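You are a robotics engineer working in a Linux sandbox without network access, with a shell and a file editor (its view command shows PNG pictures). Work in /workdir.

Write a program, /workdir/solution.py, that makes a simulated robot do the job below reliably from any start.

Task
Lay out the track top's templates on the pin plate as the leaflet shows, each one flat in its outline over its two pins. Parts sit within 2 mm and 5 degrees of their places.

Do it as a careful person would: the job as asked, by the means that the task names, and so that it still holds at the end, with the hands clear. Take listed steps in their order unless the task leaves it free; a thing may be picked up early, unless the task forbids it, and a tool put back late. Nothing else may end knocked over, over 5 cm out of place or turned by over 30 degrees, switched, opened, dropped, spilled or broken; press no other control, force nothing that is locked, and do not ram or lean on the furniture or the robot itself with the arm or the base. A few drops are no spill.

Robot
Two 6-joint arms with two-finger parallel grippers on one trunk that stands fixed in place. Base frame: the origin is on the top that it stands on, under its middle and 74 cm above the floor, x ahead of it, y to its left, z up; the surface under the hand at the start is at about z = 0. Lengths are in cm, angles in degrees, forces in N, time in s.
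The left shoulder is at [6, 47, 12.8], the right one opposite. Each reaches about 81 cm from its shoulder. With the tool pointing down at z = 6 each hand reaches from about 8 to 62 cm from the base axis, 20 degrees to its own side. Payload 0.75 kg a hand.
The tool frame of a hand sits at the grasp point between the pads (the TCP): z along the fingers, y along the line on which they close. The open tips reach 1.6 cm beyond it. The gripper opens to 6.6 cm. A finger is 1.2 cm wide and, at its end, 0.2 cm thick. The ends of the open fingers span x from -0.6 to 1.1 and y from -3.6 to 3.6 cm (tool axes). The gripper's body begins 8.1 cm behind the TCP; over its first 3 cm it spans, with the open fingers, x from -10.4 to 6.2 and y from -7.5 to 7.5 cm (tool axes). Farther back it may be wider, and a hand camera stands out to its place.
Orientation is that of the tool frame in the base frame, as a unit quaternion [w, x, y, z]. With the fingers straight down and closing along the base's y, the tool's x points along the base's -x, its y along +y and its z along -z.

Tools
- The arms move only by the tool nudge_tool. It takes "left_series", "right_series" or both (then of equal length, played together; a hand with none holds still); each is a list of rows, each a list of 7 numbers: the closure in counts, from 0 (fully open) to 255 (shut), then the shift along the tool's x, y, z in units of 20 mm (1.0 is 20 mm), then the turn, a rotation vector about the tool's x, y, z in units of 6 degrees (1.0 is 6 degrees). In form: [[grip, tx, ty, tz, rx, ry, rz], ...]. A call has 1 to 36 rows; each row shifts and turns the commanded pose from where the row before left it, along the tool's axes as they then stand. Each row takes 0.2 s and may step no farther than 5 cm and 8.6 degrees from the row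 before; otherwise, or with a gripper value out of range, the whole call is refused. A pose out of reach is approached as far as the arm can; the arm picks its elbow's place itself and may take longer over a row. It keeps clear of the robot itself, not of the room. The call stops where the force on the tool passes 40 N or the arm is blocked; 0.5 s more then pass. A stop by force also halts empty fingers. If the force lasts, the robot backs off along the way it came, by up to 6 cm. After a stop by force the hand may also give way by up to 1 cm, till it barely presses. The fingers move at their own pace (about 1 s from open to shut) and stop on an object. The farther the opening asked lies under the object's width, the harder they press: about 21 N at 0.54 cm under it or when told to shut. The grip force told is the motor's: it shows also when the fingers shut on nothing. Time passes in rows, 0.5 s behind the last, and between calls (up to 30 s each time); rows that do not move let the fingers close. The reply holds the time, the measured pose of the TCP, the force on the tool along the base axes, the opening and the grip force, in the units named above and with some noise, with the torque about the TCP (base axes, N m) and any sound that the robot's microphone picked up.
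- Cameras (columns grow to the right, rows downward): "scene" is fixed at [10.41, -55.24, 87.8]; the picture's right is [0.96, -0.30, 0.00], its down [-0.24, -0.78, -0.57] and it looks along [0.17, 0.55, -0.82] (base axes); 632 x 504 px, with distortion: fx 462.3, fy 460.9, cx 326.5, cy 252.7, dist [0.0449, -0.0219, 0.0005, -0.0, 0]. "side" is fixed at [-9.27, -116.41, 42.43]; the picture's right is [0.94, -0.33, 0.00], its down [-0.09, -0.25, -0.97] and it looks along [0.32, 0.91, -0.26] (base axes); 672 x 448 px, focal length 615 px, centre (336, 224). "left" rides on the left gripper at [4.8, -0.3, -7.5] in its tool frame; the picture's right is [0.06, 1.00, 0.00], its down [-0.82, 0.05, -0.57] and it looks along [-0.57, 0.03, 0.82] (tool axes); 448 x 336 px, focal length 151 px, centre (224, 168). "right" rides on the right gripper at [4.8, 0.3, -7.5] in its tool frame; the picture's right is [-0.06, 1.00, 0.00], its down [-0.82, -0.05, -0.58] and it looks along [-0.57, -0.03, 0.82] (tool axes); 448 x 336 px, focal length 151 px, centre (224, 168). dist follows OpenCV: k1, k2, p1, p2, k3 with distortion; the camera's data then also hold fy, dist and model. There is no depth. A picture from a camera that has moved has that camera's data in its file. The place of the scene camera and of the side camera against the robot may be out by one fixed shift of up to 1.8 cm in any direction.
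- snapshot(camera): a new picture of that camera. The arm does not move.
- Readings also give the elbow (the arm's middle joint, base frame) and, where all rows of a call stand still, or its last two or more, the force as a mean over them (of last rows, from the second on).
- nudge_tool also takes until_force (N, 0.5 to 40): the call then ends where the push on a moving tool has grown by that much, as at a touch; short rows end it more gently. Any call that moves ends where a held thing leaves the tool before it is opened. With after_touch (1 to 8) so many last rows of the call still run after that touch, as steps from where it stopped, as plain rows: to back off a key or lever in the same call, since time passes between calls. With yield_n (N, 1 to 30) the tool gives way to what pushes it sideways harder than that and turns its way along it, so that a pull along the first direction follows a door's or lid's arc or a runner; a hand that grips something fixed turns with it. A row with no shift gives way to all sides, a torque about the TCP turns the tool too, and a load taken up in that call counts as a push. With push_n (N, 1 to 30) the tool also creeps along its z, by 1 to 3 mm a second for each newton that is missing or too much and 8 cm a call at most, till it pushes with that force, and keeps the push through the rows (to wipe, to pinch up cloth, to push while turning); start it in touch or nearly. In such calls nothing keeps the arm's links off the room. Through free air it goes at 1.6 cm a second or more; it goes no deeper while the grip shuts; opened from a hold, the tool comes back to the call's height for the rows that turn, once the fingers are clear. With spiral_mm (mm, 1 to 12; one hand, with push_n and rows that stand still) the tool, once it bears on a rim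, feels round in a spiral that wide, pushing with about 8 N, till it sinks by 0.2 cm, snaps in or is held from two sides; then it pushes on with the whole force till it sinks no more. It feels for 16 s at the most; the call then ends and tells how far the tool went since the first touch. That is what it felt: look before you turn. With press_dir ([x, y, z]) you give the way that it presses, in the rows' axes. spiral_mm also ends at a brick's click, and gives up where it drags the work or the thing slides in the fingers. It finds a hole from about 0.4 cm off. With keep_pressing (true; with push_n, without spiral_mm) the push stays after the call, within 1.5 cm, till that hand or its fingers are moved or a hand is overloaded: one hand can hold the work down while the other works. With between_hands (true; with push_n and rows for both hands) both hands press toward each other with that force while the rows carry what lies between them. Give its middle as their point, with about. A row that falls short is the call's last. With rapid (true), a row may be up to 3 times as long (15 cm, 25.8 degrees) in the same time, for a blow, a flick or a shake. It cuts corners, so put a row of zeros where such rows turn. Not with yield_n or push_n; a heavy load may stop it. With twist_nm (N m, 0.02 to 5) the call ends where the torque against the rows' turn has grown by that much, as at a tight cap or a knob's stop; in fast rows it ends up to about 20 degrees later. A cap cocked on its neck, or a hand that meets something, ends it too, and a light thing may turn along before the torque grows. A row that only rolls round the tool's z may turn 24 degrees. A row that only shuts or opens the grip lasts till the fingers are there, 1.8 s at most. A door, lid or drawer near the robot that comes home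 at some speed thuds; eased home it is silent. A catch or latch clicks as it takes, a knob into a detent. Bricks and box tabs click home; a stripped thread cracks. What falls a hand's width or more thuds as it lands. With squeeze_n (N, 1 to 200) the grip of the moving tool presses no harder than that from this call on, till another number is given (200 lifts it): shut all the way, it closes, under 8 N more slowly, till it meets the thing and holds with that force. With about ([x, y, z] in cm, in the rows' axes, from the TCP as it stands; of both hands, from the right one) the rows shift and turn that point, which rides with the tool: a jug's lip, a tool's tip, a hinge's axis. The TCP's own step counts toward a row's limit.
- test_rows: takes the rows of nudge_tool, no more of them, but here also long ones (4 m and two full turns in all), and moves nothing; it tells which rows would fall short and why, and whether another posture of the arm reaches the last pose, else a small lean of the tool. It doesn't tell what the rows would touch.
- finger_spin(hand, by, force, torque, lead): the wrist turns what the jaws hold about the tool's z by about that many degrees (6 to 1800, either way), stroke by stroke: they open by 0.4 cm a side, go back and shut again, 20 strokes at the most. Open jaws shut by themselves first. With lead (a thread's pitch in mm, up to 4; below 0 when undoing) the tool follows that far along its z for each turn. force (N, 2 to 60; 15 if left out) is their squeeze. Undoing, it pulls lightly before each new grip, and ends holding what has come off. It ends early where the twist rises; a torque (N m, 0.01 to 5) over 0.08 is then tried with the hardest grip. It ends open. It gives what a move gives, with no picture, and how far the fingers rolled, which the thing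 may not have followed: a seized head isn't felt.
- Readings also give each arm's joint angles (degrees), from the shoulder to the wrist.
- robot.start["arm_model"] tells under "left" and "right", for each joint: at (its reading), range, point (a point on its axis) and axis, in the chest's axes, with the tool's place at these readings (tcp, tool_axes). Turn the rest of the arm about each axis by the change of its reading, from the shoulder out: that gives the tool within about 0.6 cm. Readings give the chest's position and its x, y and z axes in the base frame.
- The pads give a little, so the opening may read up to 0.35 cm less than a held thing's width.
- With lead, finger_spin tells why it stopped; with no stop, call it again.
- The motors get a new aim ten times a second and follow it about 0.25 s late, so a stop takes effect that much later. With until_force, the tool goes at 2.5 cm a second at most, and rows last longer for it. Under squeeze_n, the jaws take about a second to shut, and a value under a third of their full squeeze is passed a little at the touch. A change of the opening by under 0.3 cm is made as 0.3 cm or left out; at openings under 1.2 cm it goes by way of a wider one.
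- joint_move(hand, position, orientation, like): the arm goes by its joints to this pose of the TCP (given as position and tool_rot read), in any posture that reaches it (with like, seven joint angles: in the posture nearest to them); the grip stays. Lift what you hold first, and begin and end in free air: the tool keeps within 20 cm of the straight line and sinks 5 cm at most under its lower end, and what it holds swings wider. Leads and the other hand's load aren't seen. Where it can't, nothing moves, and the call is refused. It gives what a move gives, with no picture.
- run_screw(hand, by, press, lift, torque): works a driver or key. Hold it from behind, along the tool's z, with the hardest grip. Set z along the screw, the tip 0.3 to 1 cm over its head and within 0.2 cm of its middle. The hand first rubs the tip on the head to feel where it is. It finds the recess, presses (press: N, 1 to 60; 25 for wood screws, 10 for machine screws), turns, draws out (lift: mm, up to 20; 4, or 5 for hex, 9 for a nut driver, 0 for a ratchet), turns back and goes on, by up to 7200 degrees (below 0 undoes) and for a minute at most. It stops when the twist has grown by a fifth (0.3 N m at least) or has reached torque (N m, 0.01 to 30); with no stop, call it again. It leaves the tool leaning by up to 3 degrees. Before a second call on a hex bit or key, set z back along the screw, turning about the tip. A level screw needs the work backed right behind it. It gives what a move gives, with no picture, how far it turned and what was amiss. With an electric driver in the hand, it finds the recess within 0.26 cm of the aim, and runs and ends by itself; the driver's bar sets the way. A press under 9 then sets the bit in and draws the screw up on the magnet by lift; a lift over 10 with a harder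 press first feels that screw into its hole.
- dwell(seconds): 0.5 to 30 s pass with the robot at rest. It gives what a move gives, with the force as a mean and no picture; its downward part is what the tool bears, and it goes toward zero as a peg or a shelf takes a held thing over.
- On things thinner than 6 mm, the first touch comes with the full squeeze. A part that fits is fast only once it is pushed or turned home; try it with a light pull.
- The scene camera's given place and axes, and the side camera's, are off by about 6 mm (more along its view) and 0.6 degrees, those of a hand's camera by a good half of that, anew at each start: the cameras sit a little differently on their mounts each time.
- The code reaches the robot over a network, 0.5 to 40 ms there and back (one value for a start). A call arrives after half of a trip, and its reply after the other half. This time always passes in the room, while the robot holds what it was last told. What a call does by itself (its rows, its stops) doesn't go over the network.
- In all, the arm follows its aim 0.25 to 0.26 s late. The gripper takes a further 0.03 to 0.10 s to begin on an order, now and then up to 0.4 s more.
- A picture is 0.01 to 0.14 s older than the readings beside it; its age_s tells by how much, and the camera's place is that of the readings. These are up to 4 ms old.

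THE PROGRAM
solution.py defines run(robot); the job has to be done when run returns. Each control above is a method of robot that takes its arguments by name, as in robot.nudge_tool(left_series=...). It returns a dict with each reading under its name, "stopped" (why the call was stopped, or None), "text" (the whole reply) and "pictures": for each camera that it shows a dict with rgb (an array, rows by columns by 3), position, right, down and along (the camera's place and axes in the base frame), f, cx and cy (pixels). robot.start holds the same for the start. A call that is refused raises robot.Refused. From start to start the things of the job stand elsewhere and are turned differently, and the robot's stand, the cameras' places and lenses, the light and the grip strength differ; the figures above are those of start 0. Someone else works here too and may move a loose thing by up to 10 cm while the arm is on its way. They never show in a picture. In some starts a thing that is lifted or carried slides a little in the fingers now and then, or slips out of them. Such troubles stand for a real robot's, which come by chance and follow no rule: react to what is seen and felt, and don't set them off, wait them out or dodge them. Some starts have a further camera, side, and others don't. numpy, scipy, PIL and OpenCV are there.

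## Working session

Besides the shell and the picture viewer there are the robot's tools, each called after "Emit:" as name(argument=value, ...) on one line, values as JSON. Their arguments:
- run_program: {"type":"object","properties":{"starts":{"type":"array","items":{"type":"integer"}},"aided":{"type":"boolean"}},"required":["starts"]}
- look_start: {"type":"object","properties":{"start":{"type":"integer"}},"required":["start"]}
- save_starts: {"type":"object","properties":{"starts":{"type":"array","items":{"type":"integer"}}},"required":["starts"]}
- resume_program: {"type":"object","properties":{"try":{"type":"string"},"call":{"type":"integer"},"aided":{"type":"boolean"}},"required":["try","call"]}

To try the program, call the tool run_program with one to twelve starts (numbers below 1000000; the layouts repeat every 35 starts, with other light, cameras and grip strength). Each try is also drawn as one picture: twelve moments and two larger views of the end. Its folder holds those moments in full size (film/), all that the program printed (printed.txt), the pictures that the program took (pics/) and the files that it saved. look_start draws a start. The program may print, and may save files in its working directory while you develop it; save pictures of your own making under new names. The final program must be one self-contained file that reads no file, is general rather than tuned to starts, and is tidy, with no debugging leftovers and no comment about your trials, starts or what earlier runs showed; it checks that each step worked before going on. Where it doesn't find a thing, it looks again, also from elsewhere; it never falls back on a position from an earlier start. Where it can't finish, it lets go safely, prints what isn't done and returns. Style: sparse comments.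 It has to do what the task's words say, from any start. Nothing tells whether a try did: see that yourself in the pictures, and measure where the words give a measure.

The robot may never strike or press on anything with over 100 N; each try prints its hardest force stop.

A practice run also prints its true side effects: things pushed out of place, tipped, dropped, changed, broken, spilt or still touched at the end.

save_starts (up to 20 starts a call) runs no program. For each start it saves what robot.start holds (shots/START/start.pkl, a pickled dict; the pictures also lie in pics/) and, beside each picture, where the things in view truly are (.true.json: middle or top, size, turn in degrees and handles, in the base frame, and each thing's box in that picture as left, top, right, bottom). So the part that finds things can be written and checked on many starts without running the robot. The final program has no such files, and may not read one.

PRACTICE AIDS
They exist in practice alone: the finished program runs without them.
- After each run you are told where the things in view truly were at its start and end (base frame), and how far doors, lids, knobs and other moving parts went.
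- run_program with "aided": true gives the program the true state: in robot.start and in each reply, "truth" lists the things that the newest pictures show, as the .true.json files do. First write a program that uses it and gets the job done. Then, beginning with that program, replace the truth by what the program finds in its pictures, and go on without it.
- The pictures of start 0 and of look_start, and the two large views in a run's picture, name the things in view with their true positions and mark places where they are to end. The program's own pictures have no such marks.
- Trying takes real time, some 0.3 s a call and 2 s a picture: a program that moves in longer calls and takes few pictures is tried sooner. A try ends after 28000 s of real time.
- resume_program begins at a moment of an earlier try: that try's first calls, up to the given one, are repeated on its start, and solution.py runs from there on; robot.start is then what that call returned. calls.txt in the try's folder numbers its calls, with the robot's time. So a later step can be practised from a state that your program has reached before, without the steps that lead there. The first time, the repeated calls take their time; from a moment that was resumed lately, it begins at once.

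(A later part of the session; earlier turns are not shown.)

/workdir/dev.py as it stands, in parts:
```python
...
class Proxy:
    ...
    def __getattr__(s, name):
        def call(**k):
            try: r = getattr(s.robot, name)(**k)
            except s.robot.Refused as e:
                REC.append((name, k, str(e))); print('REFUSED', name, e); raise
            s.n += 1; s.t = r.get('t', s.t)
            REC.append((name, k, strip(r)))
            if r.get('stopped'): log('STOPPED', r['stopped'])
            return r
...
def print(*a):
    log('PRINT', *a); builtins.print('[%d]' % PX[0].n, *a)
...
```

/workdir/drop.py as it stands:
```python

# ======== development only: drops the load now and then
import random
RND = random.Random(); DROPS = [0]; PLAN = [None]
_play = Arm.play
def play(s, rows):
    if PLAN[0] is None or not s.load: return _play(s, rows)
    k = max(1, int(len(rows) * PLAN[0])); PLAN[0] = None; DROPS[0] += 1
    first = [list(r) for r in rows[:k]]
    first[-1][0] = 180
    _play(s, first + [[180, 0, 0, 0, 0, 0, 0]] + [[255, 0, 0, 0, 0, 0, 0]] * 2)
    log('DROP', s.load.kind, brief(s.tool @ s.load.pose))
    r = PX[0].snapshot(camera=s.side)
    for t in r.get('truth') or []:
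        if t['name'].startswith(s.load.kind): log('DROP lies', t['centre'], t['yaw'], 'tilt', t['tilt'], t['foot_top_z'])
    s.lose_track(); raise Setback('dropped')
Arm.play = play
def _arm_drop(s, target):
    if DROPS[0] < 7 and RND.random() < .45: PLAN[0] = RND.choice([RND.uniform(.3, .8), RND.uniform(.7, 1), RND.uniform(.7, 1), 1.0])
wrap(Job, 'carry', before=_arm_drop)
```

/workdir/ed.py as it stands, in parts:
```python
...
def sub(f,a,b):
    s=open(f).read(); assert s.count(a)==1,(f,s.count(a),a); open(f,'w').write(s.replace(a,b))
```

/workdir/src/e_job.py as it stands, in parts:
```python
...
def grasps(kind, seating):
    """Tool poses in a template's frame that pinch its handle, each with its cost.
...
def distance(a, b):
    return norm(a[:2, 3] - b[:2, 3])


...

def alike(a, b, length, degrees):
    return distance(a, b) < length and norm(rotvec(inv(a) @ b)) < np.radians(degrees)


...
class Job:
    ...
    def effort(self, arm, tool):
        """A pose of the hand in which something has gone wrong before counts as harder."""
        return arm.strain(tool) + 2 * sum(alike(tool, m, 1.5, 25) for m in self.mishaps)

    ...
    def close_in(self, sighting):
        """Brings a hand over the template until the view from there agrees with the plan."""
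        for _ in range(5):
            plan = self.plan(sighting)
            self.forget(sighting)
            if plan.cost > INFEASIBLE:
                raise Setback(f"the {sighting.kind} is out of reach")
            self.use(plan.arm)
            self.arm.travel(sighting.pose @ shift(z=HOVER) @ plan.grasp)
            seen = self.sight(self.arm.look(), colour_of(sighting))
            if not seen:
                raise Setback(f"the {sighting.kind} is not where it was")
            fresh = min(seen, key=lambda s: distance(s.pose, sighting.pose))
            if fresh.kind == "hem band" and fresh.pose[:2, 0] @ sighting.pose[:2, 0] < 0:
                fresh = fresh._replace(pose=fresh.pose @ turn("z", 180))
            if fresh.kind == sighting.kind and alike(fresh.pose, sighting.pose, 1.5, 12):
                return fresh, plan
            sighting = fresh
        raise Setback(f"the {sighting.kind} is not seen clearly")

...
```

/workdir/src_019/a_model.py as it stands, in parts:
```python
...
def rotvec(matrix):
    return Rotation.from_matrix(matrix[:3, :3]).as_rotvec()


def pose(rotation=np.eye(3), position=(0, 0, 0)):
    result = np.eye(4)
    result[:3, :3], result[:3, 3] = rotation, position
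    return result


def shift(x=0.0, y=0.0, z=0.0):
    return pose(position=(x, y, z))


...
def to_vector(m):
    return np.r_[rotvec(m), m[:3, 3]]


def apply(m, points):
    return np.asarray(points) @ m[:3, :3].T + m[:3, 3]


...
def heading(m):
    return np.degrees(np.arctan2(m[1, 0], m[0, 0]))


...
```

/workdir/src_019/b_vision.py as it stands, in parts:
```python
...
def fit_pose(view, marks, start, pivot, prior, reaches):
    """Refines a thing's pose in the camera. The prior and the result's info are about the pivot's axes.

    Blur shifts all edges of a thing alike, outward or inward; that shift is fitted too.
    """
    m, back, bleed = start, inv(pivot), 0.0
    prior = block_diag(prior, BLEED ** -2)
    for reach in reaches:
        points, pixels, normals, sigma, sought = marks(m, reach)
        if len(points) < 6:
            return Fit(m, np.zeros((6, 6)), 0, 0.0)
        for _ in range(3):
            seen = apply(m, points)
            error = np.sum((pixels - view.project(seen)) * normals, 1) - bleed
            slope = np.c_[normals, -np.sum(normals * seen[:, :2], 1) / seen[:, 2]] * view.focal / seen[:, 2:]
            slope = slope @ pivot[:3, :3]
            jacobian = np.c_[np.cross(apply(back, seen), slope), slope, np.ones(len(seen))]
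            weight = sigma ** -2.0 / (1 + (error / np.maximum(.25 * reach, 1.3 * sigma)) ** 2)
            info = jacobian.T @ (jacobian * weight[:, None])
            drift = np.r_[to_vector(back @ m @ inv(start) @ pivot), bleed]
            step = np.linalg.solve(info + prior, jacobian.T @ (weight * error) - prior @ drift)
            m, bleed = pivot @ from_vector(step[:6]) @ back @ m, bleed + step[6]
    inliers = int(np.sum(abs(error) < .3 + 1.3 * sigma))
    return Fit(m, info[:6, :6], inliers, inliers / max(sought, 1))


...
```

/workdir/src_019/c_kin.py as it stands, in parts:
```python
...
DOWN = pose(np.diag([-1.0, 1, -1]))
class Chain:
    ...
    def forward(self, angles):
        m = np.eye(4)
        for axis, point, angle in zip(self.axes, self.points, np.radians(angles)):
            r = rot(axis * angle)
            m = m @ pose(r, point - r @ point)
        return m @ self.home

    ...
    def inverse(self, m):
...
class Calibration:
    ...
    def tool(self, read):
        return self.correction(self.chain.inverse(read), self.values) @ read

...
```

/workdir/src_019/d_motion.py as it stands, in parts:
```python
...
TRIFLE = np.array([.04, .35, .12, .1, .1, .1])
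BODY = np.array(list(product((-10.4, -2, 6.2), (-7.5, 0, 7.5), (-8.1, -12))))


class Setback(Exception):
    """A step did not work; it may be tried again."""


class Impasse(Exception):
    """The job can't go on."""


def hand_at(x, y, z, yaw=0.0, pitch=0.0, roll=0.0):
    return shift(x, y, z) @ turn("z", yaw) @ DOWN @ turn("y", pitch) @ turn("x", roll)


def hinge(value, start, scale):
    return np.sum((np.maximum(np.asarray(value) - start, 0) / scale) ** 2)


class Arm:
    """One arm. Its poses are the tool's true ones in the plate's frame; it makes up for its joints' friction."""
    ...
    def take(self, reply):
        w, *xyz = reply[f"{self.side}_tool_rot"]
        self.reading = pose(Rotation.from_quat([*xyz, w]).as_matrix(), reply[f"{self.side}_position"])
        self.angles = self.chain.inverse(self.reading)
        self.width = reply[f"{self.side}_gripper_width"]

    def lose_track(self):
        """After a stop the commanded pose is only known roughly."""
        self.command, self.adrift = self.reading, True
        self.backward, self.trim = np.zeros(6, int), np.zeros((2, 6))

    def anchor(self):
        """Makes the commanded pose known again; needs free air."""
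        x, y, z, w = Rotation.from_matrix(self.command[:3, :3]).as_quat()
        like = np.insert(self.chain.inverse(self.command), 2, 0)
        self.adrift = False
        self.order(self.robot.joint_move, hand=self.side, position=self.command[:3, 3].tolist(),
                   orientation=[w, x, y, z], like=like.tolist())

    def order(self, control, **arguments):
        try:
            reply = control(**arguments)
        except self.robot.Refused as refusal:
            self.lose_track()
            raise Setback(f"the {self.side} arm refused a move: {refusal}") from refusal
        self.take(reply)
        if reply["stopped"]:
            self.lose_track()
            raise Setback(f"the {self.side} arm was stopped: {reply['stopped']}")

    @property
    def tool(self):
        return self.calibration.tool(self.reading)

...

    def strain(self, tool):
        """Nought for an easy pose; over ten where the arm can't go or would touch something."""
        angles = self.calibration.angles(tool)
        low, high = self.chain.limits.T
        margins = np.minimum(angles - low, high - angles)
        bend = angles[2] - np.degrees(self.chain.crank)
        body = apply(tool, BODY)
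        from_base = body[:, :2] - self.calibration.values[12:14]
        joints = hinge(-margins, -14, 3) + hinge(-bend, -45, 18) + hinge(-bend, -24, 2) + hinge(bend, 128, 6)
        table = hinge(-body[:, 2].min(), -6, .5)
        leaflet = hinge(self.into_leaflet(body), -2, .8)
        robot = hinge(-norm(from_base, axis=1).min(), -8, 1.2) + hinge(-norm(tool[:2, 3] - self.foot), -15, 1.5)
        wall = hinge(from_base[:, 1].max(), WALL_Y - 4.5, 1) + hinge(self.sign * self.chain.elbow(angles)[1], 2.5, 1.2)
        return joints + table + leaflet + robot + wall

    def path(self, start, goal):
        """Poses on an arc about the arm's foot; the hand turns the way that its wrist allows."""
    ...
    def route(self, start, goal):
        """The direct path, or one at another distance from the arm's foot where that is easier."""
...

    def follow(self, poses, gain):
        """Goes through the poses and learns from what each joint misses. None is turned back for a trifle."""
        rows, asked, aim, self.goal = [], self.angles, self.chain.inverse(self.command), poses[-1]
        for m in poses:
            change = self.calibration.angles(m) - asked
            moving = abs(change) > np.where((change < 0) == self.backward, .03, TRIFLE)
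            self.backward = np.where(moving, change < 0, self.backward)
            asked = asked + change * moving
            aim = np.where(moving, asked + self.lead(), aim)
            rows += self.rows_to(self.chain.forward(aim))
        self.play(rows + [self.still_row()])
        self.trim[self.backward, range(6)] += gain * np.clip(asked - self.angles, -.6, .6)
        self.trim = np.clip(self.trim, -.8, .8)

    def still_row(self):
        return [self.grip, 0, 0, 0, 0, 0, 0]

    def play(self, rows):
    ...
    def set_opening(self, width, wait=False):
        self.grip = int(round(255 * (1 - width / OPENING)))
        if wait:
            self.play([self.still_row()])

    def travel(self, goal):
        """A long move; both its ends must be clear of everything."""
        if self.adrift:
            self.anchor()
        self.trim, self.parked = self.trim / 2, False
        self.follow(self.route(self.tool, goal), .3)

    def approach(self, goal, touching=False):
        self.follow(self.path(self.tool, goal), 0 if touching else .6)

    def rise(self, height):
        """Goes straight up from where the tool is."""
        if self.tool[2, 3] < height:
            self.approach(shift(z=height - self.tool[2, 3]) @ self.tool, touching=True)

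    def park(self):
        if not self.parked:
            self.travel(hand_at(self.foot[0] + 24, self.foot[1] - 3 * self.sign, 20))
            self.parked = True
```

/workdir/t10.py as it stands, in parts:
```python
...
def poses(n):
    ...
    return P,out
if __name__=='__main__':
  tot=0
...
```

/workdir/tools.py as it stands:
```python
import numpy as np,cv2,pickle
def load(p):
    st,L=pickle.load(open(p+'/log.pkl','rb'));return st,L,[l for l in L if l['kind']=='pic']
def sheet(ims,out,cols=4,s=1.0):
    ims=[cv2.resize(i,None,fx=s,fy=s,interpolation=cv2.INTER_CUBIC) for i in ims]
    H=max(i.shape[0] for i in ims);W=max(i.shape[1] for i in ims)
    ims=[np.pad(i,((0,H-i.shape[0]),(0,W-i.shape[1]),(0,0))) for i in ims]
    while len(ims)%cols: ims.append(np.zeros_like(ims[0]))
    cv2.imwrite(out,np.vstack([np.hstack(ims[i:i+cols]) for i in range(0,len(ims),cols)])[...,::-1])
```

View /workdir/v/a.png

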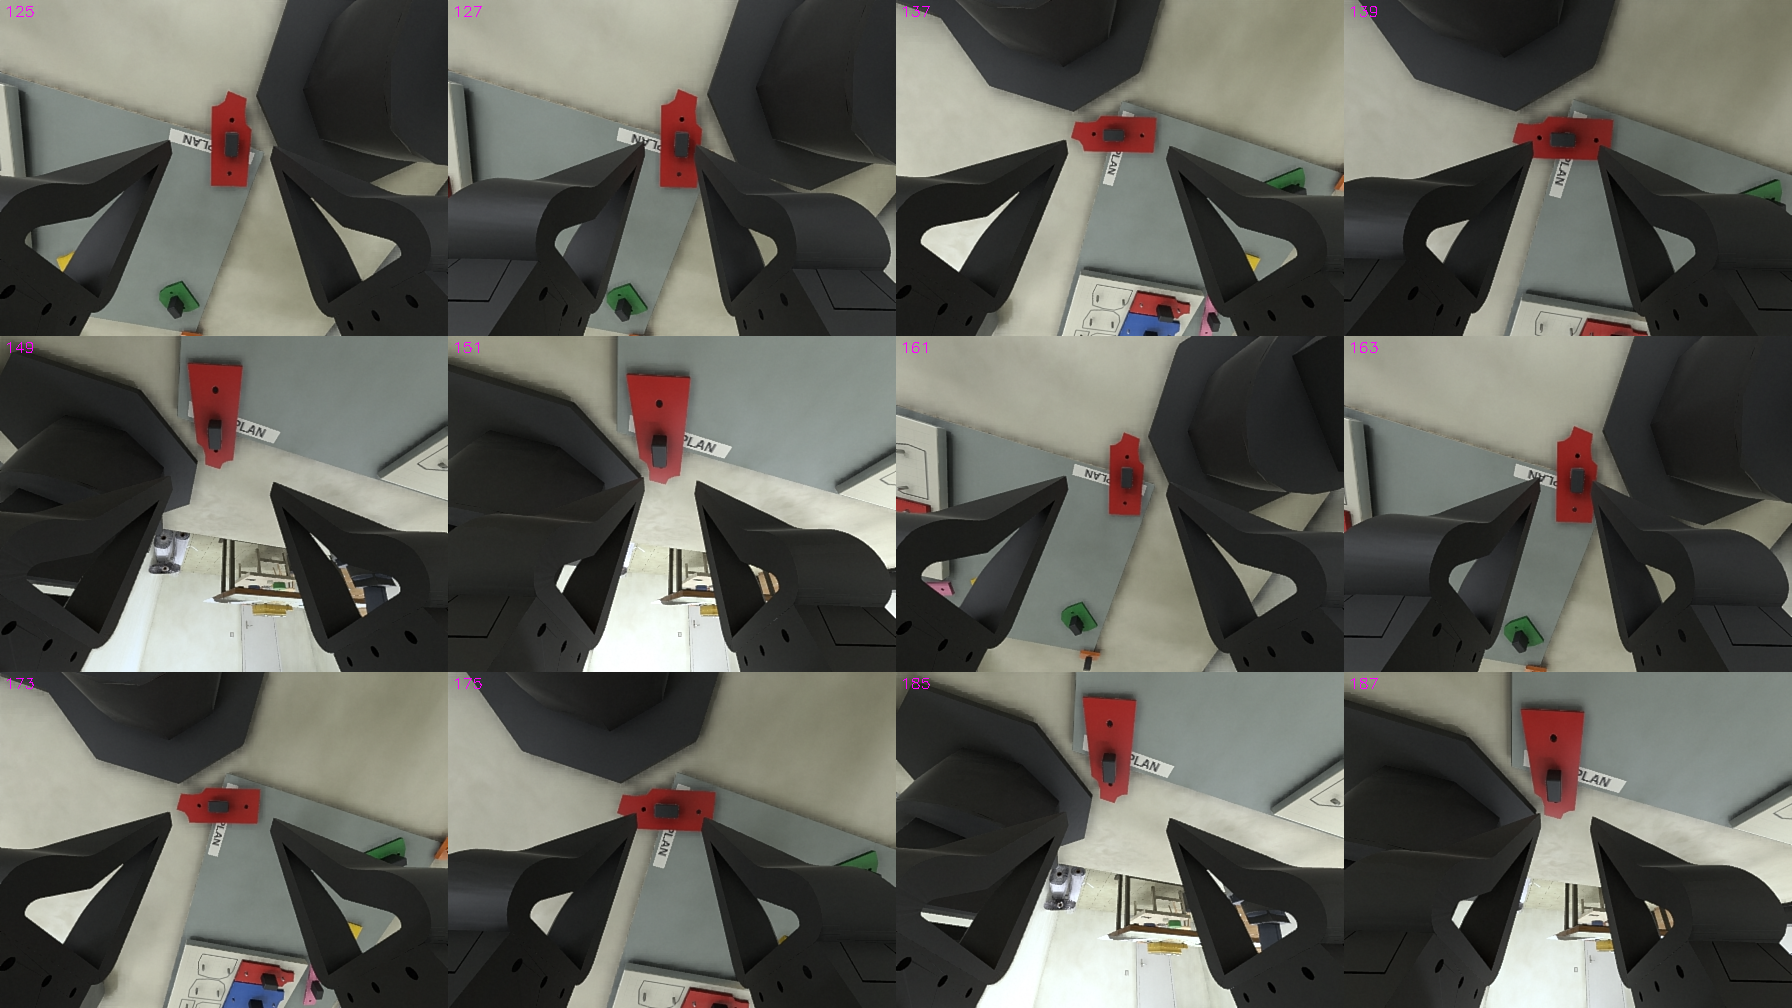

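```bash
cd /workdir && cat > t41.py <<'EOF'
from lib import *
import re,collections
D=pickle.load(open('runs/023_start26/map.pkl','rb'))
D=[d for d in D if 'in reach' in d[4] or 'no clear' in d[4]]
M=np.array([shift(-6,-47 if d[0]=='left' else 47)@d[1] for d in D]);Q=np.array([d[2] for d in D]);ok=np.array(['in reach' in d[4] for d in D])
r=norm(M[:,:2,3],axis=1)
rad=M[:,:2,3]/r[:,None]
yaw=np.degrees(np.arctan2(rad[:,0]*M[:,1,0]-rad[:,1]*M[:,0,0],(rad*M[:,:2,0]).sum(1)))
W=M[:,:3,3]-10*M[:,:3,2]; rb=norm(W[:,:2],axis=1)
def sc(x,y,t,ok=ok):
    im=np.full((420,560,3),255,np.uint8)
    fx=lambda v:int(30+(v-x.min())/np.ptp(x)*520);fy=lambda v:int(395-(v-y.min())/np.ptp(y)*370)
    for a,b,o in zip(x,y,ok): cv2.circle(im,(fx(a),fy(b)),2,(0,160,0) if o else (0,0,255),-1)
    for v in np.linspace(x.min(),x.max(),8): cv2.putText(im,'%.0f'%v,(fx(v)-12,415),0,.4,0)
    for v in np.linspace(y.min(),y.max(),8): cv2.putText(im,'%.1f'%v,(0,fy(v)),0,.4,0)
    cv2.putText(im,t,(150,14),0,.5,0);return im
if __name__=='__main__':
    cv2.imwrite('v/a.png',np.vstack([np.hstack([sc(yaw,rb,'yaw vs body r'),sc(r,rb,'tcp r vs body r')]),np.hstack([sc(Q[:,1],Q[:,2],'q2 q3'),sc(r,M[:,2,3],'r z')])]))
EOF
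python3 t41.py
```

```text
(no output)
```

View /workdir/v/a.png

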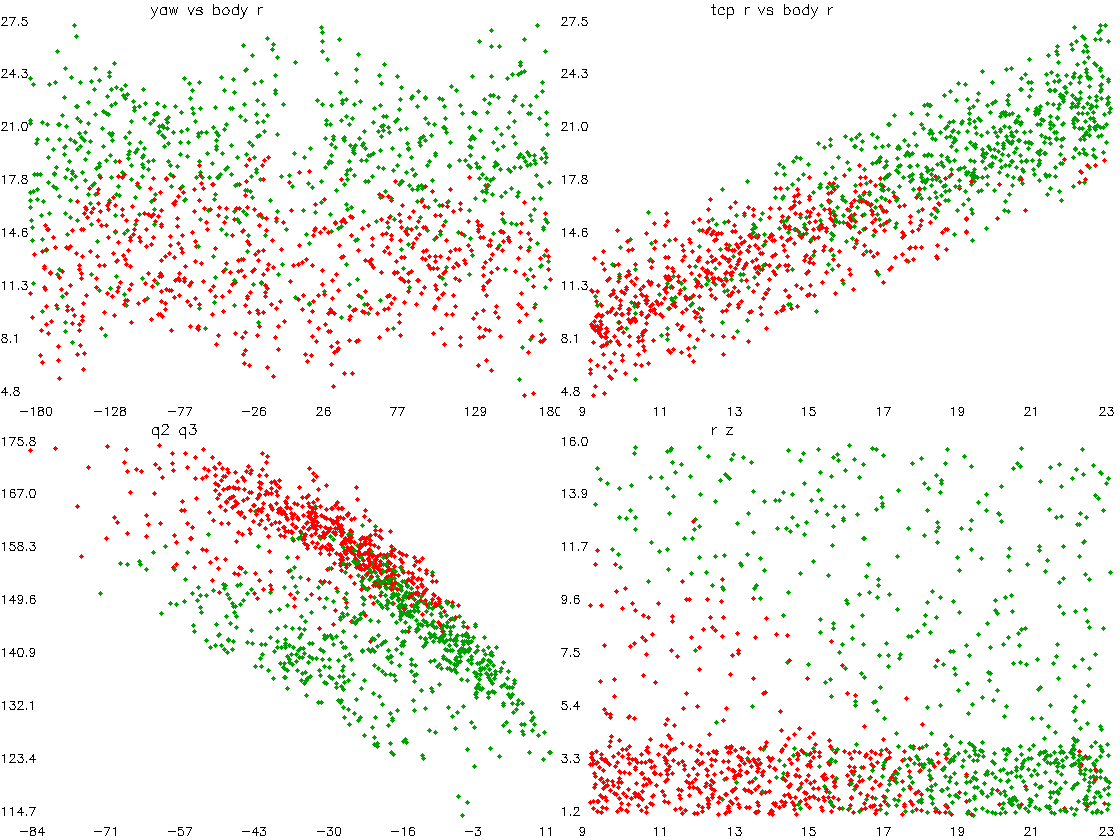

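```bash
cd /workdir && cat > t42.py <<'EOF'
from t41 import *
from scipy.optimize import minimize
y=np.where(ok,1.,-1.)
def sdf_cyl(P,R,h):
    a=norm(P[...,:2],axis=-1)-R;b=P[...,2]-h
    return np.hypot(np.maximum(a,0),np.maximum(b,0))+np.minimum(np.maximum(a,b),0)
def sdf_box(P,A,B,h):
    q=np.stack([abs(P[...,0])-A,abs(P[...,1])-B,P[...,2]-h],-1)
    return norm(np.maximum(q,0),axis=-1)+np.minimum(q.max(-1),0)
def pts(L): return np.einsum('nij,kj->nki',M[:,:3,:3],L)+M[:,None,:3,3]
def hand(v):
    # x1,y1,z1 (camera side), x2,y2,z2 (far side), cam x,z
    L=[]
    for t in np.linspace(0,1,4):
        for s in (-1,0,1): L.append((v[0]+(v[3]-v[0])*t,s*(v[1]+(v[4]-v[1])*t),v[2]+(v[5]-v[2])*t))
    L+= [(v[6],v[8],v[7]),(v[6],-v[8],v[7])]
    return np.array(L)
def clear(v,kind):
    P=pts(hand(v[:9]))
    d=(sdf_cyl(P,v[9],v[11]) if kind=='cyl' else sdf_box(P,v[9],v[10],v[11])).min(1)-v[12]
    F=pts(np.array([(0,v[13],1),(0,-v[13],1),(0,v[13],-4),(0,-v[13],-4)]))
    e=(sdf_cyl(F,v[14],v[15]) if kind=='cyl' else sdf_box(F,v[14],v[14],v[15])).min(1)-1
    return np.minimum(d,e)
rng=np.random.default_rng(0)
for kind in('cyl','box'):
    res=[]
    for t in range(10):
        v0=np.array([3,5,-9,-3,5,-9,-8,-9,1,8,8,9,2,3,9,3.])+rng.normal(0,1.2,16)
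        f=lambda v:np.logaddexp(0,-y*clear(v,kind)*3).sum()
        o=minimize(f,v0,method='L-BFGS-B',options=dict(maxiter=150));res.append((o.fun,np.sum((clear(o.x,kind)>0)!=ok),o.x))
    for x in sorted(res,key=lambda x:x[0])[:3]: print(kind,'%.0f'%x[0],x[1],x[2].round(1))
EOF
timeout 560 python3 t42.py
```

```text
cyl 97 36 [  2.4   0.5 -12.1  -0.2   3.7  -5.6  -9.2 -17.9  -3.1  -0.7   7.7   3.4  15.8   4.2  10.2   8.4]
cyl 97 38 [  3.9  -0.6 -16.6  -0.2   3.7  -5.5  -9.1 -17.9   3.1  -0.7   6.6   3.5  15.7   4.2  10.3   8.4]
cyl 97 37 [  4.   -1.7 -17.   -0.2   3.7  -5.6  -9.1 -17.8   3.   -0.3   7.1   3.7  15.4   4.2  10.2   8.4]
box 92 34 [  2.1   1.2 -11.4  -0.2   3.8  -5.4  -9.  -17.1   2.5   1.4   0.9   4.7  13.3   4.6   8.3   8.4]
box 92 34 [  2.1   1.2 -11.4  -0.2   3.8  -5.4  -9.  -17.1   2.5   1.4   0.8   4.7  13.3   4.6   8.3   8.4]
box 92 34 [  2.1   1.2 -11.5  -0.2   3.8  -5.3  -9.  -17.   -2.5   1.4   0.8   4.7  13.3   4.6   8.3   8.4]
```

```bash
cd /workdir && cat > t43.py <<'EOF'
from t41 import *
from scipy.optimize import minimize
y=np.where(ok,1.,-1.)
Mi=np.array([inv(m) for m in M])
def clear(v,K):
    c=np.array([v[0],0,v[1],1]);C=(Mi@c)[:,:3];C[:,1]=abs(C[:,1])
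    S=v[2:].reshape(K,4)
    return (norm(C[:,None]-S[None,:,:3],axis=-1)-S[None,:,3]).min(1)
rng=np.random.default_rng(0)
for K in(1,2,3,4,5):
    res=[]
    for t in range(25):
        v0=np.r_[0,4,np.c_[rng.uniform(-7,5,K),rng.uniform(0,5,K),rng.uniform(-15,0,K),np.full(K,14)].ravel()]
        f=lambda v:np.logaddexp(0,-y*clear(v,K)*4).sum()
        o=minimize(f,v0,method='L-BFGS-B',options=dict(maxiter=150));res.append((o.fun,np.sum((clear(o.x,K)>0)!=ok),o.x))
    for x in sorted(res,key=lambda x:x[0])[:2]: print(K,'%.0f'%x[0],x[1],x[2][:2].round(1),x[2][2:].reshape(K,4).round(1).tolist())
EOF
OMP_NUM_THREADS=1 timeout 560 python3 t43.py
```

```text
1 252 69 [0.4 4.5] [[-0.7, 2.4, -8.1, 16.6]]
1 252 69 [0.4 4.5] [[-0.7, 2.4, -8.1, 16.6]]
2 112 44 [0.5 4.3] [[-2.1, -0.9, -22.8, 23.4], [-0.1, 3.7, -5.1, 14.5]]
2 112 44 [0.5 4.3] [[-2.1, -0.9, -22.8, 23.4], [-0.1, 3.7, -5.1, 14.5]]
3 104 42 [0.5 4.3] [[2.7, 0.0, -11.0, 14.3], [-9.4, 3.3, -17.4, 14.0], [-0.2, 3.7, -5.0, 14.5]]
3 104 42 [0.5 4.3] [[-9.4, 3.3, -17.4, 14.0], [-0.2, 3.7, -5.0, 14.5], [2.6, -0.0, -11.1, 14.4]]
4 97 42 [0.5 4. ] [[-9.0, 3.0, -17.8, 14.8], [3.5, -0.3, -10.7, 13.6], [1.8, 6.0, -5.1, 12.1], [-0.4, 3.6, -4.5, 14.3]]
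4 98 40 [0.5 4.1] [[-9.0, 3.0, -18.6, 15.3], [2.8, 0.7, -10.7, 14.0], [0.3, 4.4, -4.1, 13.6], [-0.7, 2.9, -5.9, 14.7]]
5 97 41 [0.4 3.9] [[-9.4, 3.3, -17.4, 14.4], [-0.9, 3.2, -7.5, 14.9], [3.4, 1.1, -10.0, 13.3], [-6.0, -0.2, -0.9, 8.8], [0.0, 4.2, -4.2, 14.0]]
5 97 42 [0.5 3.9] [[-0.2, 3.8, -4.2, 14.1], [1.0, 6.1, -8.2, 13.0], [3.9, -0.3, -10.7, 13.4], [-3.4, 4.9, -7.1, 11.8], [-8.2, 2.6, -18.6, 16.0]]
```

```bash
cd /workdir && cat > t44.py <<'EOF'
from t41 import *
import t10
def cl(m):
    c=apply(inv(m),(0.5,0,4.3));c[1]=abs(c[1])
    S=np.array([[2.7, 0.0, -11.0, 14.3], [-9.4, 3.3, -17.4, 14.0], [-0.2, 3.7, -5.0, 14.5]])
    return norm(c-S[:,:3],axis=1)-S[:,3]
C=np.array([cl(m) for m in M]);c=C.min(1)
for lo in np.arange(-2,2.6,.4):
    s=(c>=lo)&(c<lo+.4);print('%.1f'%lo,s.sum(),(~ok[s]).sum())
print('worst refused');
for i in np.argsort(-c*~ok)[:8]: print(D[i][0],C[i],M[i,:3,3],'yaw %.0f'%yaw[i],Q[i].round(),D[i][4][28:130])
for p,q in(([16.15, 34.87, 7.99],[-0.165, -0.144, 0.976, -0.019]),([15.34, 34.7, 5.49],[-0.164, -0.146, 0.975, -0.02])):
    print(cl(shift(-6,-47)@pose(Rotation.from_quat([*q[1:],q[0]]).as_matrix(),p)))
for n in range(35):
    P,L=t10.poses(n)
    for s in L:
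        for fy in(47,-47):
            m=shift(P[0]-6,P[1]-fy)@s.pose
            if norm(m[:2,3])<20.5:
                g=[(cl(m@g).min(),heading(g@DOWN),np.degrees(np.arcsin(g[2,0]))) for g,_ in grasps(s.kind,False)]
                print(n,s.kind,'r %.1f'%norm(m[:2,3]),'feasible',sum(x[0]>.5 for x in g),'best',np.array(max(g)).round(1))
EOF
python3 t44.py
```

```text
-2.0 45 45
-1.6 32 31
-1.2 40 40
-0.8 29 24
-0.4 47 29
-0.0 42 7
0.4 43 8
0.8 29 3
1.2 41 0
1.6 34 0
2.0 52 0
2.4 50 0
worst refused
right [7.33 0.96 2.24] [ 0.7  19.25  1.22] yaw -30 [  96.  -18.  156.  -14.   36. -130.]  row 9 (row 9: the arm would meet the robot's body; short by 0.5 cm and 4.0 degrees; no clear posture 
left [ 4.15 14.19  0.94] [16.86  5.95  3.87] yaw -132 [-10. -22. 152. -11.  50.  65.] row 3 (row 3: the arm would meet the robot's body; short by 0.8 cm and 2.0 degrees; no clear posture r
left [6.88 5.8  0.84] [ 9.25 -7.32 12.9 ] yaw 12 [  73.  -75.  157.  -20.   75. -132.] row 8 (row 8: the arm would meet the robot's body; short by 0.5 cm and 8.0 degrees; no clear posture r
left [ 7.83 14.74  0.72] [  4.57 -12.61   9.85] yaw -116 [ 44. -22. 143.  18.  83.  32.] row 3 (row 3: the arm would meet the robot's body; short by 1.2 cm and 2.0 degrees; no clear posture r
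right [ 5.62 16.4   0.58] [10.13 -0.95  9.63] yaw -168 [  4. -29. 146.  -5.  84.  -2.]  row 3 (row 3: the arm would meet the robot's body; short by 2.1 cm and 3.0 degrees; no clear posture 
left [ 4.46 11.38  0.58] [ 13.14 -13.36   1.23] yaw -115 [ 43. -16. 153.   3.  40.  61.] row 2 (row 2: the arm would meet the robot's body; short by 0.4 cm and 1.0 degrees; no clear posture r
right [6.6  0.55 2.59] [17.07  6.75  7.35] yaw 7 [  7. -45. 161.  20.  42. 145.]  row 6 (row 6: the arm would meet the robot's body; short by 0.3 cm and 4.0 degrees; no clear posture 
left [ 5.59 16.03  0.54] [  6.02 -12.8    5.33] yaw -138 [ 58. -15. 145.   5.  70.  31.] row 3 (row 3: the arm would meet the robot's body; short by 1.4 cm and 3.0 degrees; no clear posture r
[ 7.63 14.84  1.1 ]
[ 5.67 12.75 -0.59]
0 right front r 18.4 feasible 17 best [  4.1 180.   30. ]
0 sleeve r 17.7 feasible 16 best [  4.4 180.   30. ]
1 right front r 15.7 feasible 4 best [  2.4 180.   30. ]
2 right front r 18.0 feasible 8 best [  5. -90.  30.]
3 right front r 17.9 feasible 14 best [  5.9 180.   30. ]
5 sleeve r 19.9 feasible 21 best [  6.1 180.   30. ]
7 right front r 17.1 feasible 12 best [ 4.1 90.  30. ]
7 sleeve r 18.4 feasible 9 best [  6.3 180.   30. ]
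8 right front r 18.9 feasible 16 best [  6.8 -90.   30. ]
8 sleeve r 17.2 feasible 8 best [ 5.  0. 30.]
9 right front r 16.8 feasible 7 best [ 2.2 90.  30. ]
10 right front r 16.9 feasible 8 best [  4.1 180.   30. ]
10 sleeve r 19.5 feasible 24 best [ 5.2  0.  30. ]
11 right front r 16.1 feasible 8 best [  3.6 180.   30. ]
13 sleeve r 19.5 feasible 24 best [ 6.  0. 30.]
14 sleeve r 19.9 feasible 25 best [ 8.1 90.  30. ]
15 left front r 19.9 feasible 22 best [  5.4 180.   30. ]
15 right front r 17.2 feasible 8 best [  4.6 -90.   30. ]
16 right front r 19.3 feasible 25 best [  8. 180.  30.]
16 sleeve r 20.1 feasible 26 best [  7.1 -90.   30. ]
17 right front r 20.1 feasible 25 best [  7.1 -90.   30. ]
18 right front r 16.4 feasible 9 best [  5.1 180.   30. ]
20 left front r 17.6 feasible 10 best [  2.4 -90.   30. ]
20 right front r 18.8 feasible 21 best [ 6.6  0.  30. ]
21 right front r 19.2 feasible 22 best [ 6.6  0.  30. ]
22 back r 18.1 feasible 10 best [ 6.8 90.  30. ]
22 sleeve r 19.1 feasible 13 best [ 6.4 90.  30. ]
23 right front r 16.7 feasible 8 best [ 4.4 90.  30. ]
24 back r 18.6 feasible 18 best [ 6.4  0.  30. ]
24 sleeve r 20.2 feasible 27 best [ 6.3  0.  30. ]
26 right front r 14.6 feasible 5 best [ 2.3 90.  30. ]
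26 sleeve r 19.0 feasible 25 best [ 7.4 90.  30. ]
28 right front r 17.6 feasible 8 best [  4.9 -90.   30. ]
31 right front r 19.8 feasible 25 best [  7.6 180.   30. ]
31 sleeve r 19.0 feasible 22 best [ 6.4  0.  30. ]
32 right front r 20.4 feasible 25 best [ 7.8  0.  30. ]
34 sleeve r 17.2 feasible 10 best [ 5.4 90.  30. ]
```

```bash
cd /workdir && cat src/a_model.py src/b_vision.py src/c_kin.py src/d_motion.py > solution.py && cat >> solution.py <<'EOF'

import pickle
def cl(m):
    c = apply(inv(m), (0.5, 0, 4.3)); c[1] = abs(c[1])
    S = np.array([[2.7, 0.0, -11.0, 14.3], [-9.4, 3.3, -17.4, 14.0], [-0.2, 3.7, -5.0, 14.5]])
    return (norm(c - S[:, :3], axis=1) - S[:, 3]).min()
def run(robot):
    out = []
    for width in (6.6, 2.5):
      rng = np.random.default_rng(2)
      for side in ("left", "right"):
        arm = Arm(robot, side)
        if width < 6: arm.take(robot.dwell(seconds=.5)); arm.lose_track()
        arm.calibration.values[12:] = 0
        s = arm.sign
        arm.set_opening(width)
        arm.travel(hand_at(6 + 22, s * (47 - 14), 14))
        n = 0
        while n < 450:
            r, az = rng.uniform(11, 23), np.radians(rng.uniform(-95, 10)) * s
            m = hand_at(6 + r * np.cos(az), 47 * s + r * np.sin(az), rng.uniform(0.5, 3) if n % 4 else rng.uniform(3, 10), rng.uniform(-180, 180), rng.uniform(-35, 35), rng.normal(0, 4))
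            q = arm.chain.inverse(m)
            if np.any(q < arm.chain.limits[:, 0] + 2) or np.any(q > arm.chain.limits[:, 1] - 2) or not -2 < cl(shift(-6, -47 * s) @ m) < 1.5:
                continue
            n += 1
            cur, rows = arm.command, []
            for p in arm.path(cur, m)[::-4][::-1]:
                st = to_vector(inv(cur) @ p); cur = p
                rows.append([arm.grip, *(st[3:] / 2).tolist(), *(np.degrees(st[:3]) / 6).tolist()])
            try:
                out.append((side, m, q, width, robot.test_rows(**{side + "_series": rows})["text"]))
            except robot.Refused as e:
                out.append((side, m, q, width, "REFUSED " + str(e)))
        arm.park()
    pickle.dump(out, open("map.pkl", "wb"))
EOF
```

```text
(no output)
```

Emit:
run_program(starts=[26], aided=true)

```text
start 26: the program ran to its end; ended at 31 s after 1814 calls; force stops 0; side effects: none; picture: runs/024_start26/film.png
truly, at the start (base frame, cm): back template middle [13.8, 23.9, 1.7], turned -54.0 degrees; left front template middle [19.8, -20.9, 1.9], turned 120.0 degrees; right front template middle [15.3, 35.7, 1.9], turned 105.0 degrees; sleeve template middle [38.2, 21.9, 1.9], turned 95.0 degrees; sleeve template middle [20.1, -34.2, 1.9], turned -146.0 degrees; left hood template middle [34.0, -21.8, 1.9], turned -80.0 degrees; right hood template middle [39.4, 35.0, 1.9], turned 130.0 degrees; pocket template middle [48.4, 39.0, 1.6], turned 94.0 degrees; pocket template middle [30.0, -30.1, 1.9], turned -172.0 degrees; collar template middle [46.5, -31.7, 1.9], turned -144.0 degrees; hem band template middle [40.0, 10.6, 1.9], turned 17.0 degrees; lay plan board middle [31.2, 0.5, 0.5], turned -90.0 degrees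; pin plate middle [26.0, 0.5, 1.9], turned -90.0 degrees; lay plan leaflet middle [59.0, -1.7, 13.3], turned -91.0 degrees
truly, at the end (base frame, cm): back template middle [13.8, 23.9, 1.7], turned -54.0 degrees; left front template middle [19.8, -20.9, 1.9], turned 120.0 degrees; right front template middle [15.3, 35.7, 1.9], turned 105.0 degrees; sleeve template middle [38.2, 21.9, 1.9], turned 95.0 degrees; sleeve template middle [20.1, -34.2, 1.9], turned -146.0 degrees; left hood template middle [34.0, -21.8, 1.9], turned -80.0 degrees; right hood template middle [39.4, 35.0, 1.9], turned 130.0 degrees; pocket template middle [48.4, 39.0, 1.6], turned 94.0 degrees; pocket template middle [30.0, -30.1, 1.9], turned -172.0 degrees; collar template middle [46.5, -31.7, 1.9], turned -144.0 degrees; hem band template middle [40.0, 10.6, 1.9], turned 17.0 degrees; ribbon reel middle [31.7, -71.0, 1.0], turned -75.0 degrees
```

```bash
cd /workdir && cat > t45.py <<'EOF'
from lib import *
from scipy.optimize import minimize
A=pickle.load(open('runs/024_start26/map.pkl','rb'))
def get(w):
    D=[d for d in A if d[3]==w and('in reach' in d[4] or 'no clear' in d[4])]
    return D,np.array([shift(-6,-47 if d[0]=='left' else 47)@d[1] for d in D]),np.array(['in reach' in d[4] for d in D])
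if __name__=='__main__':
  for w in(6.6,2.5):
    D,M,ok=get(w);print(w,len(ok),ok.sum())
  a=np.array(['in reach' in d[4] for d in A]);print('differ',np.sum(a[:900]!=a[900:]))
  for w in(6.6,2.5):
    D,M,ok=get(w);y=np.where(ok,1.,-1.)
    def clear(v,K):
        S=v[5:].reshape(K,4);L=np.vstack([S[:,:3],S[:,:3]*(1,-1,1)])
        P=np.einsum('nij,kj->nki',M[:,:3,:3],L)+M[:,None,:3,3]
        q=np.maximum(np.stack([abs(P[...,0]-v[0])-v[1],abs(P[...,1])-v[2],abs(P[...,2]-v[3])-v[4]],-1),0)
        return (norm(q,axis=-1)-np.tile(S[:,3],2)).min(1)
    rng=np.random.default_rng(0)
    for K in(2,3):
        res=[]
        for t in range(6):
            v0=np.r_[0,2,2,4,1,np.array([[-0.2, 3.7, -5.0, 12],[-9.4, 3.3, -17.4, 12.0],[2.7, 0.0, -11.0, 12.3]])[:K].ravel()]+rng.normal(0,1,5+4*K)
            f=lambda v:np.logaddexp(0,-y*clear(v,K)*5).sum()
            o=minimize(f,v0,method='L-BFGS-B',options=dict(maxiter=150));res.append((o.fun,np.sum((clear(o.x,K)>0)!=ok),o.x))
        for x in sorted(res,key=lambda x:x[0])[:2]: print(w,K,'%.0f'%x[0],x[1],x[2][:5].round(1),x[2][5:].reshape(K,4).round(1).tolist())
EOF
OMP_NUM_THREADS=1 timeout 560 python3 t45.py
```

```text
6.6 895 387
2.5 898 559
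differ 182
6.6 2 515 166 [-0.5  1.8  0.7  4.6  1.8] [[0.0, 2.8, -6.6, 14.1], [-11.1, 2.4, -20.8, 13.8]]
6.6 2 515 166 [-0.5  1.8  0.7  4.6  1.7] [[0.0, 2.8, -6.6, 14.1], [-11.1, 2.4, -20.8, 13.8]]
6.6 3 336 145 [-1.2  2.2  0.7  6.3 -2.9] [[0.0, 3.5, -2.4, 13.4], [-12.8, 1.7, -18.0, 13.5], [-0.1, 2.7, -9.1, 15.8]]
6.6 3 371 141 [-4.6  6.2  0.9  4.4  1.6] [[-0.0, 3.7, -5.3, 12.9], [-6.0, -0.0, -17.6, 15.1], [11.1, -2.5, -9.7, 5.1]]
2.5 2 555 166 [-0.2  1.   0.2  3.6 -0. ] [[-0.0, 1.7, -7.8, 15.9], [-11.9, 2.5, -19.9, 15.3]]
2.5 2 555 166 [-0.2  1.   0.2  3.2  0.4] [[-0.0, 1.7, -7.8, 15.9], [-11.9, 2.5, -19.9, 15.3]]
2.5 3 338 129 [-1.1  1.9  0.4  5.7 -5.3] [[-0.1, 0.7, -1.4, 14.7], [-8.1, 0.0, -13.6, 16.1], [-0.0, 2.3, -9.6, 17.7]]
2.5 3 470 142 [-0.4  1.2  0.1  4.6 -1.2] [[-0.1, 2.5, -6.6, 14.9], [-7.1, 0.4, -16.9, 16.5], [10.1, -1.8, -8.6, 7.9]]
```

```bash
cd /workdir && cp -r src src_020 && cat ed.py && cat > e1.py <<'EOF'
from ed import *
sub(M,'''(-8.1, -12))))

''','''(-8.1, -12))))
# The robot keeps these points of the hand about this far from the middle of the arm's base.
HAND = np.array([(0, 3.7, -5), (0, -3.7, -5), (2.7, 0, -11), (-9.4, 3.3, -17.4), (-9.4, -3.3, -17.4)])
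BASE_GAP, BASE_Z = 14.5, 4.3

''')
sub(M,'''class Impasse(Exception):''','''class Shortfall(Setback):
    """The arm could not get all the way."""


class Impasse(Exception):''')
sub(M,'''        """Makes the commanded pose known again; needs free air."""
        x, y, z, w = Rotation.from_matrix(self.command[:3, :3]).as_quat()
        like = np.insert(self.chain.inverse(self.command), 2, 0)
        self.adrift = False
        self.order(self.robot.joint_move, hand=self.side, position=self.command[:3, 3].tolist(),
                   orientation=[w, x, y, z], like=like.tolist())
''','''        """Makes the commanded pose known again; needs free air."""
        if self.adrift:
            x, y, z, w = Rotation.from_matrix(self.command[:3, :3]).as_quat()
            like = np.insert(self.chain.inverse(self.command), 2, 0)
            self.adrift = False
            self.order(self.robot.joint_move, hand=self.side, position=self.command[:3, 3].tolist(),
                       orientation=[w, x, y, z], like=like.tolist())
''')
sub(M,'''was stopped: {reply['stopped']}")
''','''was stopped: {reply['stopped']}")
        if "out of reach" in reply["text"]:
            self.lose_track()
            raise Shortfall(f"the {self.side} arm fell short")
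''')
sub(M,'''    def strain(self, tool):''','''    def base_gap(self, angles):
        return norm(apply(self.chain.forward(angles), HAND) - (*self.chain.points[0][:2], BASE_Z), axis=1).min()

    def strain(self, tool):''')
sub(M,'''        robot = hinge(-norm(from_base, axis=1).min(), -8, 1.2) + hinge(-norm(tool[:2, 3] - self.foot), -15, 1.5)
''','''        robot = hinge(-norm(from_base, axis=1).min(), -8, 1.2)
        if norm(tool[:2, 3] - self.foot) < 2 * BASE_GAP:
            robot += hinge(BASE_GAP - self.base_gap(angles), -1.5, .8)
''')
sub(M,'''    def follow(self, poses, gain):''','''    def follow(self, poses, gain, slack=0.0):''')
sub(M,'''        self.play(rows + [self.still_row()])
        self.trim[''','''        try:
            self.play(rows + [self.still_row()])
        except Shortfall:
            if norm(self.tool - self.goal) < slack:
                return
            raise
        self.trim[''')
sub(M,'''        if self.adrift:
            self.anchor()
        self.trim, self.parked = self.trim / 2, False
        self.follow(self.route(self.tool, goal), .3)
''','''        self.anchor()
        self.trim, self.parked = self.trim / 2, False
        self.follow(self.route(self.tool, goal), .3, slack=2.5)
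        self.anchor()
''')
sub(M,'''            self.approach(shift(z=height - self.tool[2, 3]) @ self.tool, touching=True)''','''            self.follow(self.path(self.tool, shift(z=height - self.tool[2, 3]) @ self.tool), 0, slack=2.5)''')
sub(J,'''def alike(a, b, length, degrees):
    return distance(a, b) < length and norm(rotvec(inv(a) @ b)) < np.radians(degrees)
''','''def angle(a, b):
    return np.degrees(norm(rotvec(inv(a) @ b)))
''')
sub(J,'''if fresh.kind == sighting.kind and alike(fresh.pose, sighting.pose, 1.5, 12):''','''agrees = distance(fresh.pose, sighting.pose) < 1.5 and angle(fresh.pose, sighting.pose) < 12
            if agrees and fresh.kind == sighting.kind:''')
sub(J,'''        return arm.strain(tool) + 2 * sum(alike(tool, m, 1.5, 25) for m in self.mishaps)''','''        repeats = sum(max(0, 1 - angle(tool, m) / 25) for m in self.mishaps if distance(tool, m) < 1.5)
        return arm.strain(tool) + 2.5 * repeats''')
EOF
python3 e1.py && grep -n alike src/*.py dev.py drop.py; time python3 t10.py
```

```text
V='src/b_vision.py';J='src/e_job.py';K='src/c_kin.py';M='src/d_motion.py';A='src/a_model.py'
def sub(f,a,b):
    s=open(f).read(); assert s.count(a)==1,(f,s.count(a),a); open(f,'w').write(s.replace(a,b))
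src/b_vision.py:172:    Blur shifts all edges of a thing alike, outward or inward; that shift is fitted too.
0 1s 
1 1s  | right front 3.7 l(-11,40) t11 g180/20
2 1s  | right front 3.7 l*(-11,36) t11 g-90/20
3 1s 
4 1s  | sleeve 2.8 l*(17,4) t0 g90/-10
5 1s 
6 1s  | hem band 3.1 r*(19,-6) t0 g90/20
7 1s  | right front 3.1 l*(-10,38) t0 g90/20
8 1s  | right front 3.1 l*(-7,40) t8 g-90/20
9 1s  | right front 3.9 l(-12,36) t9 g180/20
10 1s  | left hood 2.6 r*(18,-12) t0 g-90/10
11 1s 
12 1s 
13 1s  | collar 3.5 r*(22,-31) t27 g-90/-10
14 1s 
15 1s  | left front 3.0 r*(-7,-40) t12 g180/10 | right front 4.3 l*(-11,36) t12 g-90/20
16 1s  | pocket 5.4 l*(22,25) t20 g-90/20
17 1s 
18 1s  | left front 3.8 r*(-23,-12) t0 g90/20
19 1s 
20 1s  | left front 5.3 r*(-13,-35) t13 g90/-30 | left hood 2.6 r*(18,-13) t0 g90/10 | hem band 3.6 l(20,3) t0 g0/-20
21 1s 
22 2s  | back 3.0 l*(-9,37) t0 g90/20 | sleeve 3.1 r*(-11,-35) t11 g90/20
23 1s  | right front 3.6 l*(-5,39) t10 g90/20
24 1s 
25 1s 
26 1s  | right front 4.3 l*(-11,35) t0 g90/20
27 1s 
28 1s  | right front 3.7 l*(-11,35) t9 g-90/20
29 1s 
30 2s  | hem band 2.9 r*(18,-4) t0 g90/10
31 1s 
32 1s 
33 1s  | hem band 2.7 l*(20,8) t0 g-90/10
34 2s  | sleeve 3.0 r*(-11,-38) t0 g90/20 | hem band 4.2 r*(19,-1) t0 g90/20
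relays 86
real	0m40.378s
user	0m39.764s
sys	0m0.200s
```

```bash
cd /workdir && sed -i 's/^def angle(a, b)/def angle_between(a, b)/; s/ and angle(fresh/ and angle_between(fresh/; s/1 - angle(tool/1 - angle_between(tool/' src/e_job.py && cat > nogap.py <<'EOF'

BASE_GAP = 11.0
EOF
sed -i "s/if r.get('stopped'): log('STOPPED', r\['stopped'\])/if r.get('stopped'): log('STOPPED', r['stopped'])\n            for key in r:\n                if 'out of reach' in key or 'leant' in key: log('STOPPED (short)', key[:40], str(r[key])[:110])/" dev.py && ./build.sh dev nogap.py && cat rep.py
```

```text
import sys,glob,re,os
for r in sorted(glob.glob('runs/'+sys.argv[1]+'*')):
    L=open(r+'/log.txt').read().split('\n');print('==',r[5:],'loose',sum('loose' in l for l in L),[l.split('leaflet')[1] for l in L if '] leaflet' in l],'relays',sum('picked' in l for l in L)-sum('seated' in l for l in L),'aims',sum(' aim ' in l for l in L))
    prev=None;ins=False
    for l in L:
        m=re.search(r'slid (\S+) (\S+) fit \d+ \S+ (\S+)',l)
        if m and (float(m[1])>.35 or float(m[2])>3 or float(m[3])<.5): print('   ',re.sub(r'at \[.*miss','miss',l)[:150])
        m=re.search(r'plan ([a-z ]+)\[([^\]]+)\].*-> (\S+)',l)
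        if m:
            p=[float(x) for x in m[2].split()]
            if prev and prev[0]==m[1] and 1.5<((p[0]-prev[1][0])**2+(p[1]-prev[1][1])**2)**.5<12: print('    MOVED',l[:80],prev[1])
            if float(m[3])>6: print('    HARD',l[:130])
            prev=(m[1],p)
        if 'picked' in l: prev=None;n=0
        if 'lineup' in l:
            n+=1
            if n>1: print('    RETRY',l[:14],end='\n')
        if 'PRINT' in l and 'All temp' not in l or 'REFUSED' in l or 'DROP' in l: print('   ',l[:170])
        if 'is_laid' in l and 'False' in l and '-v' in sys.argv: print('   ',l[:130])
```

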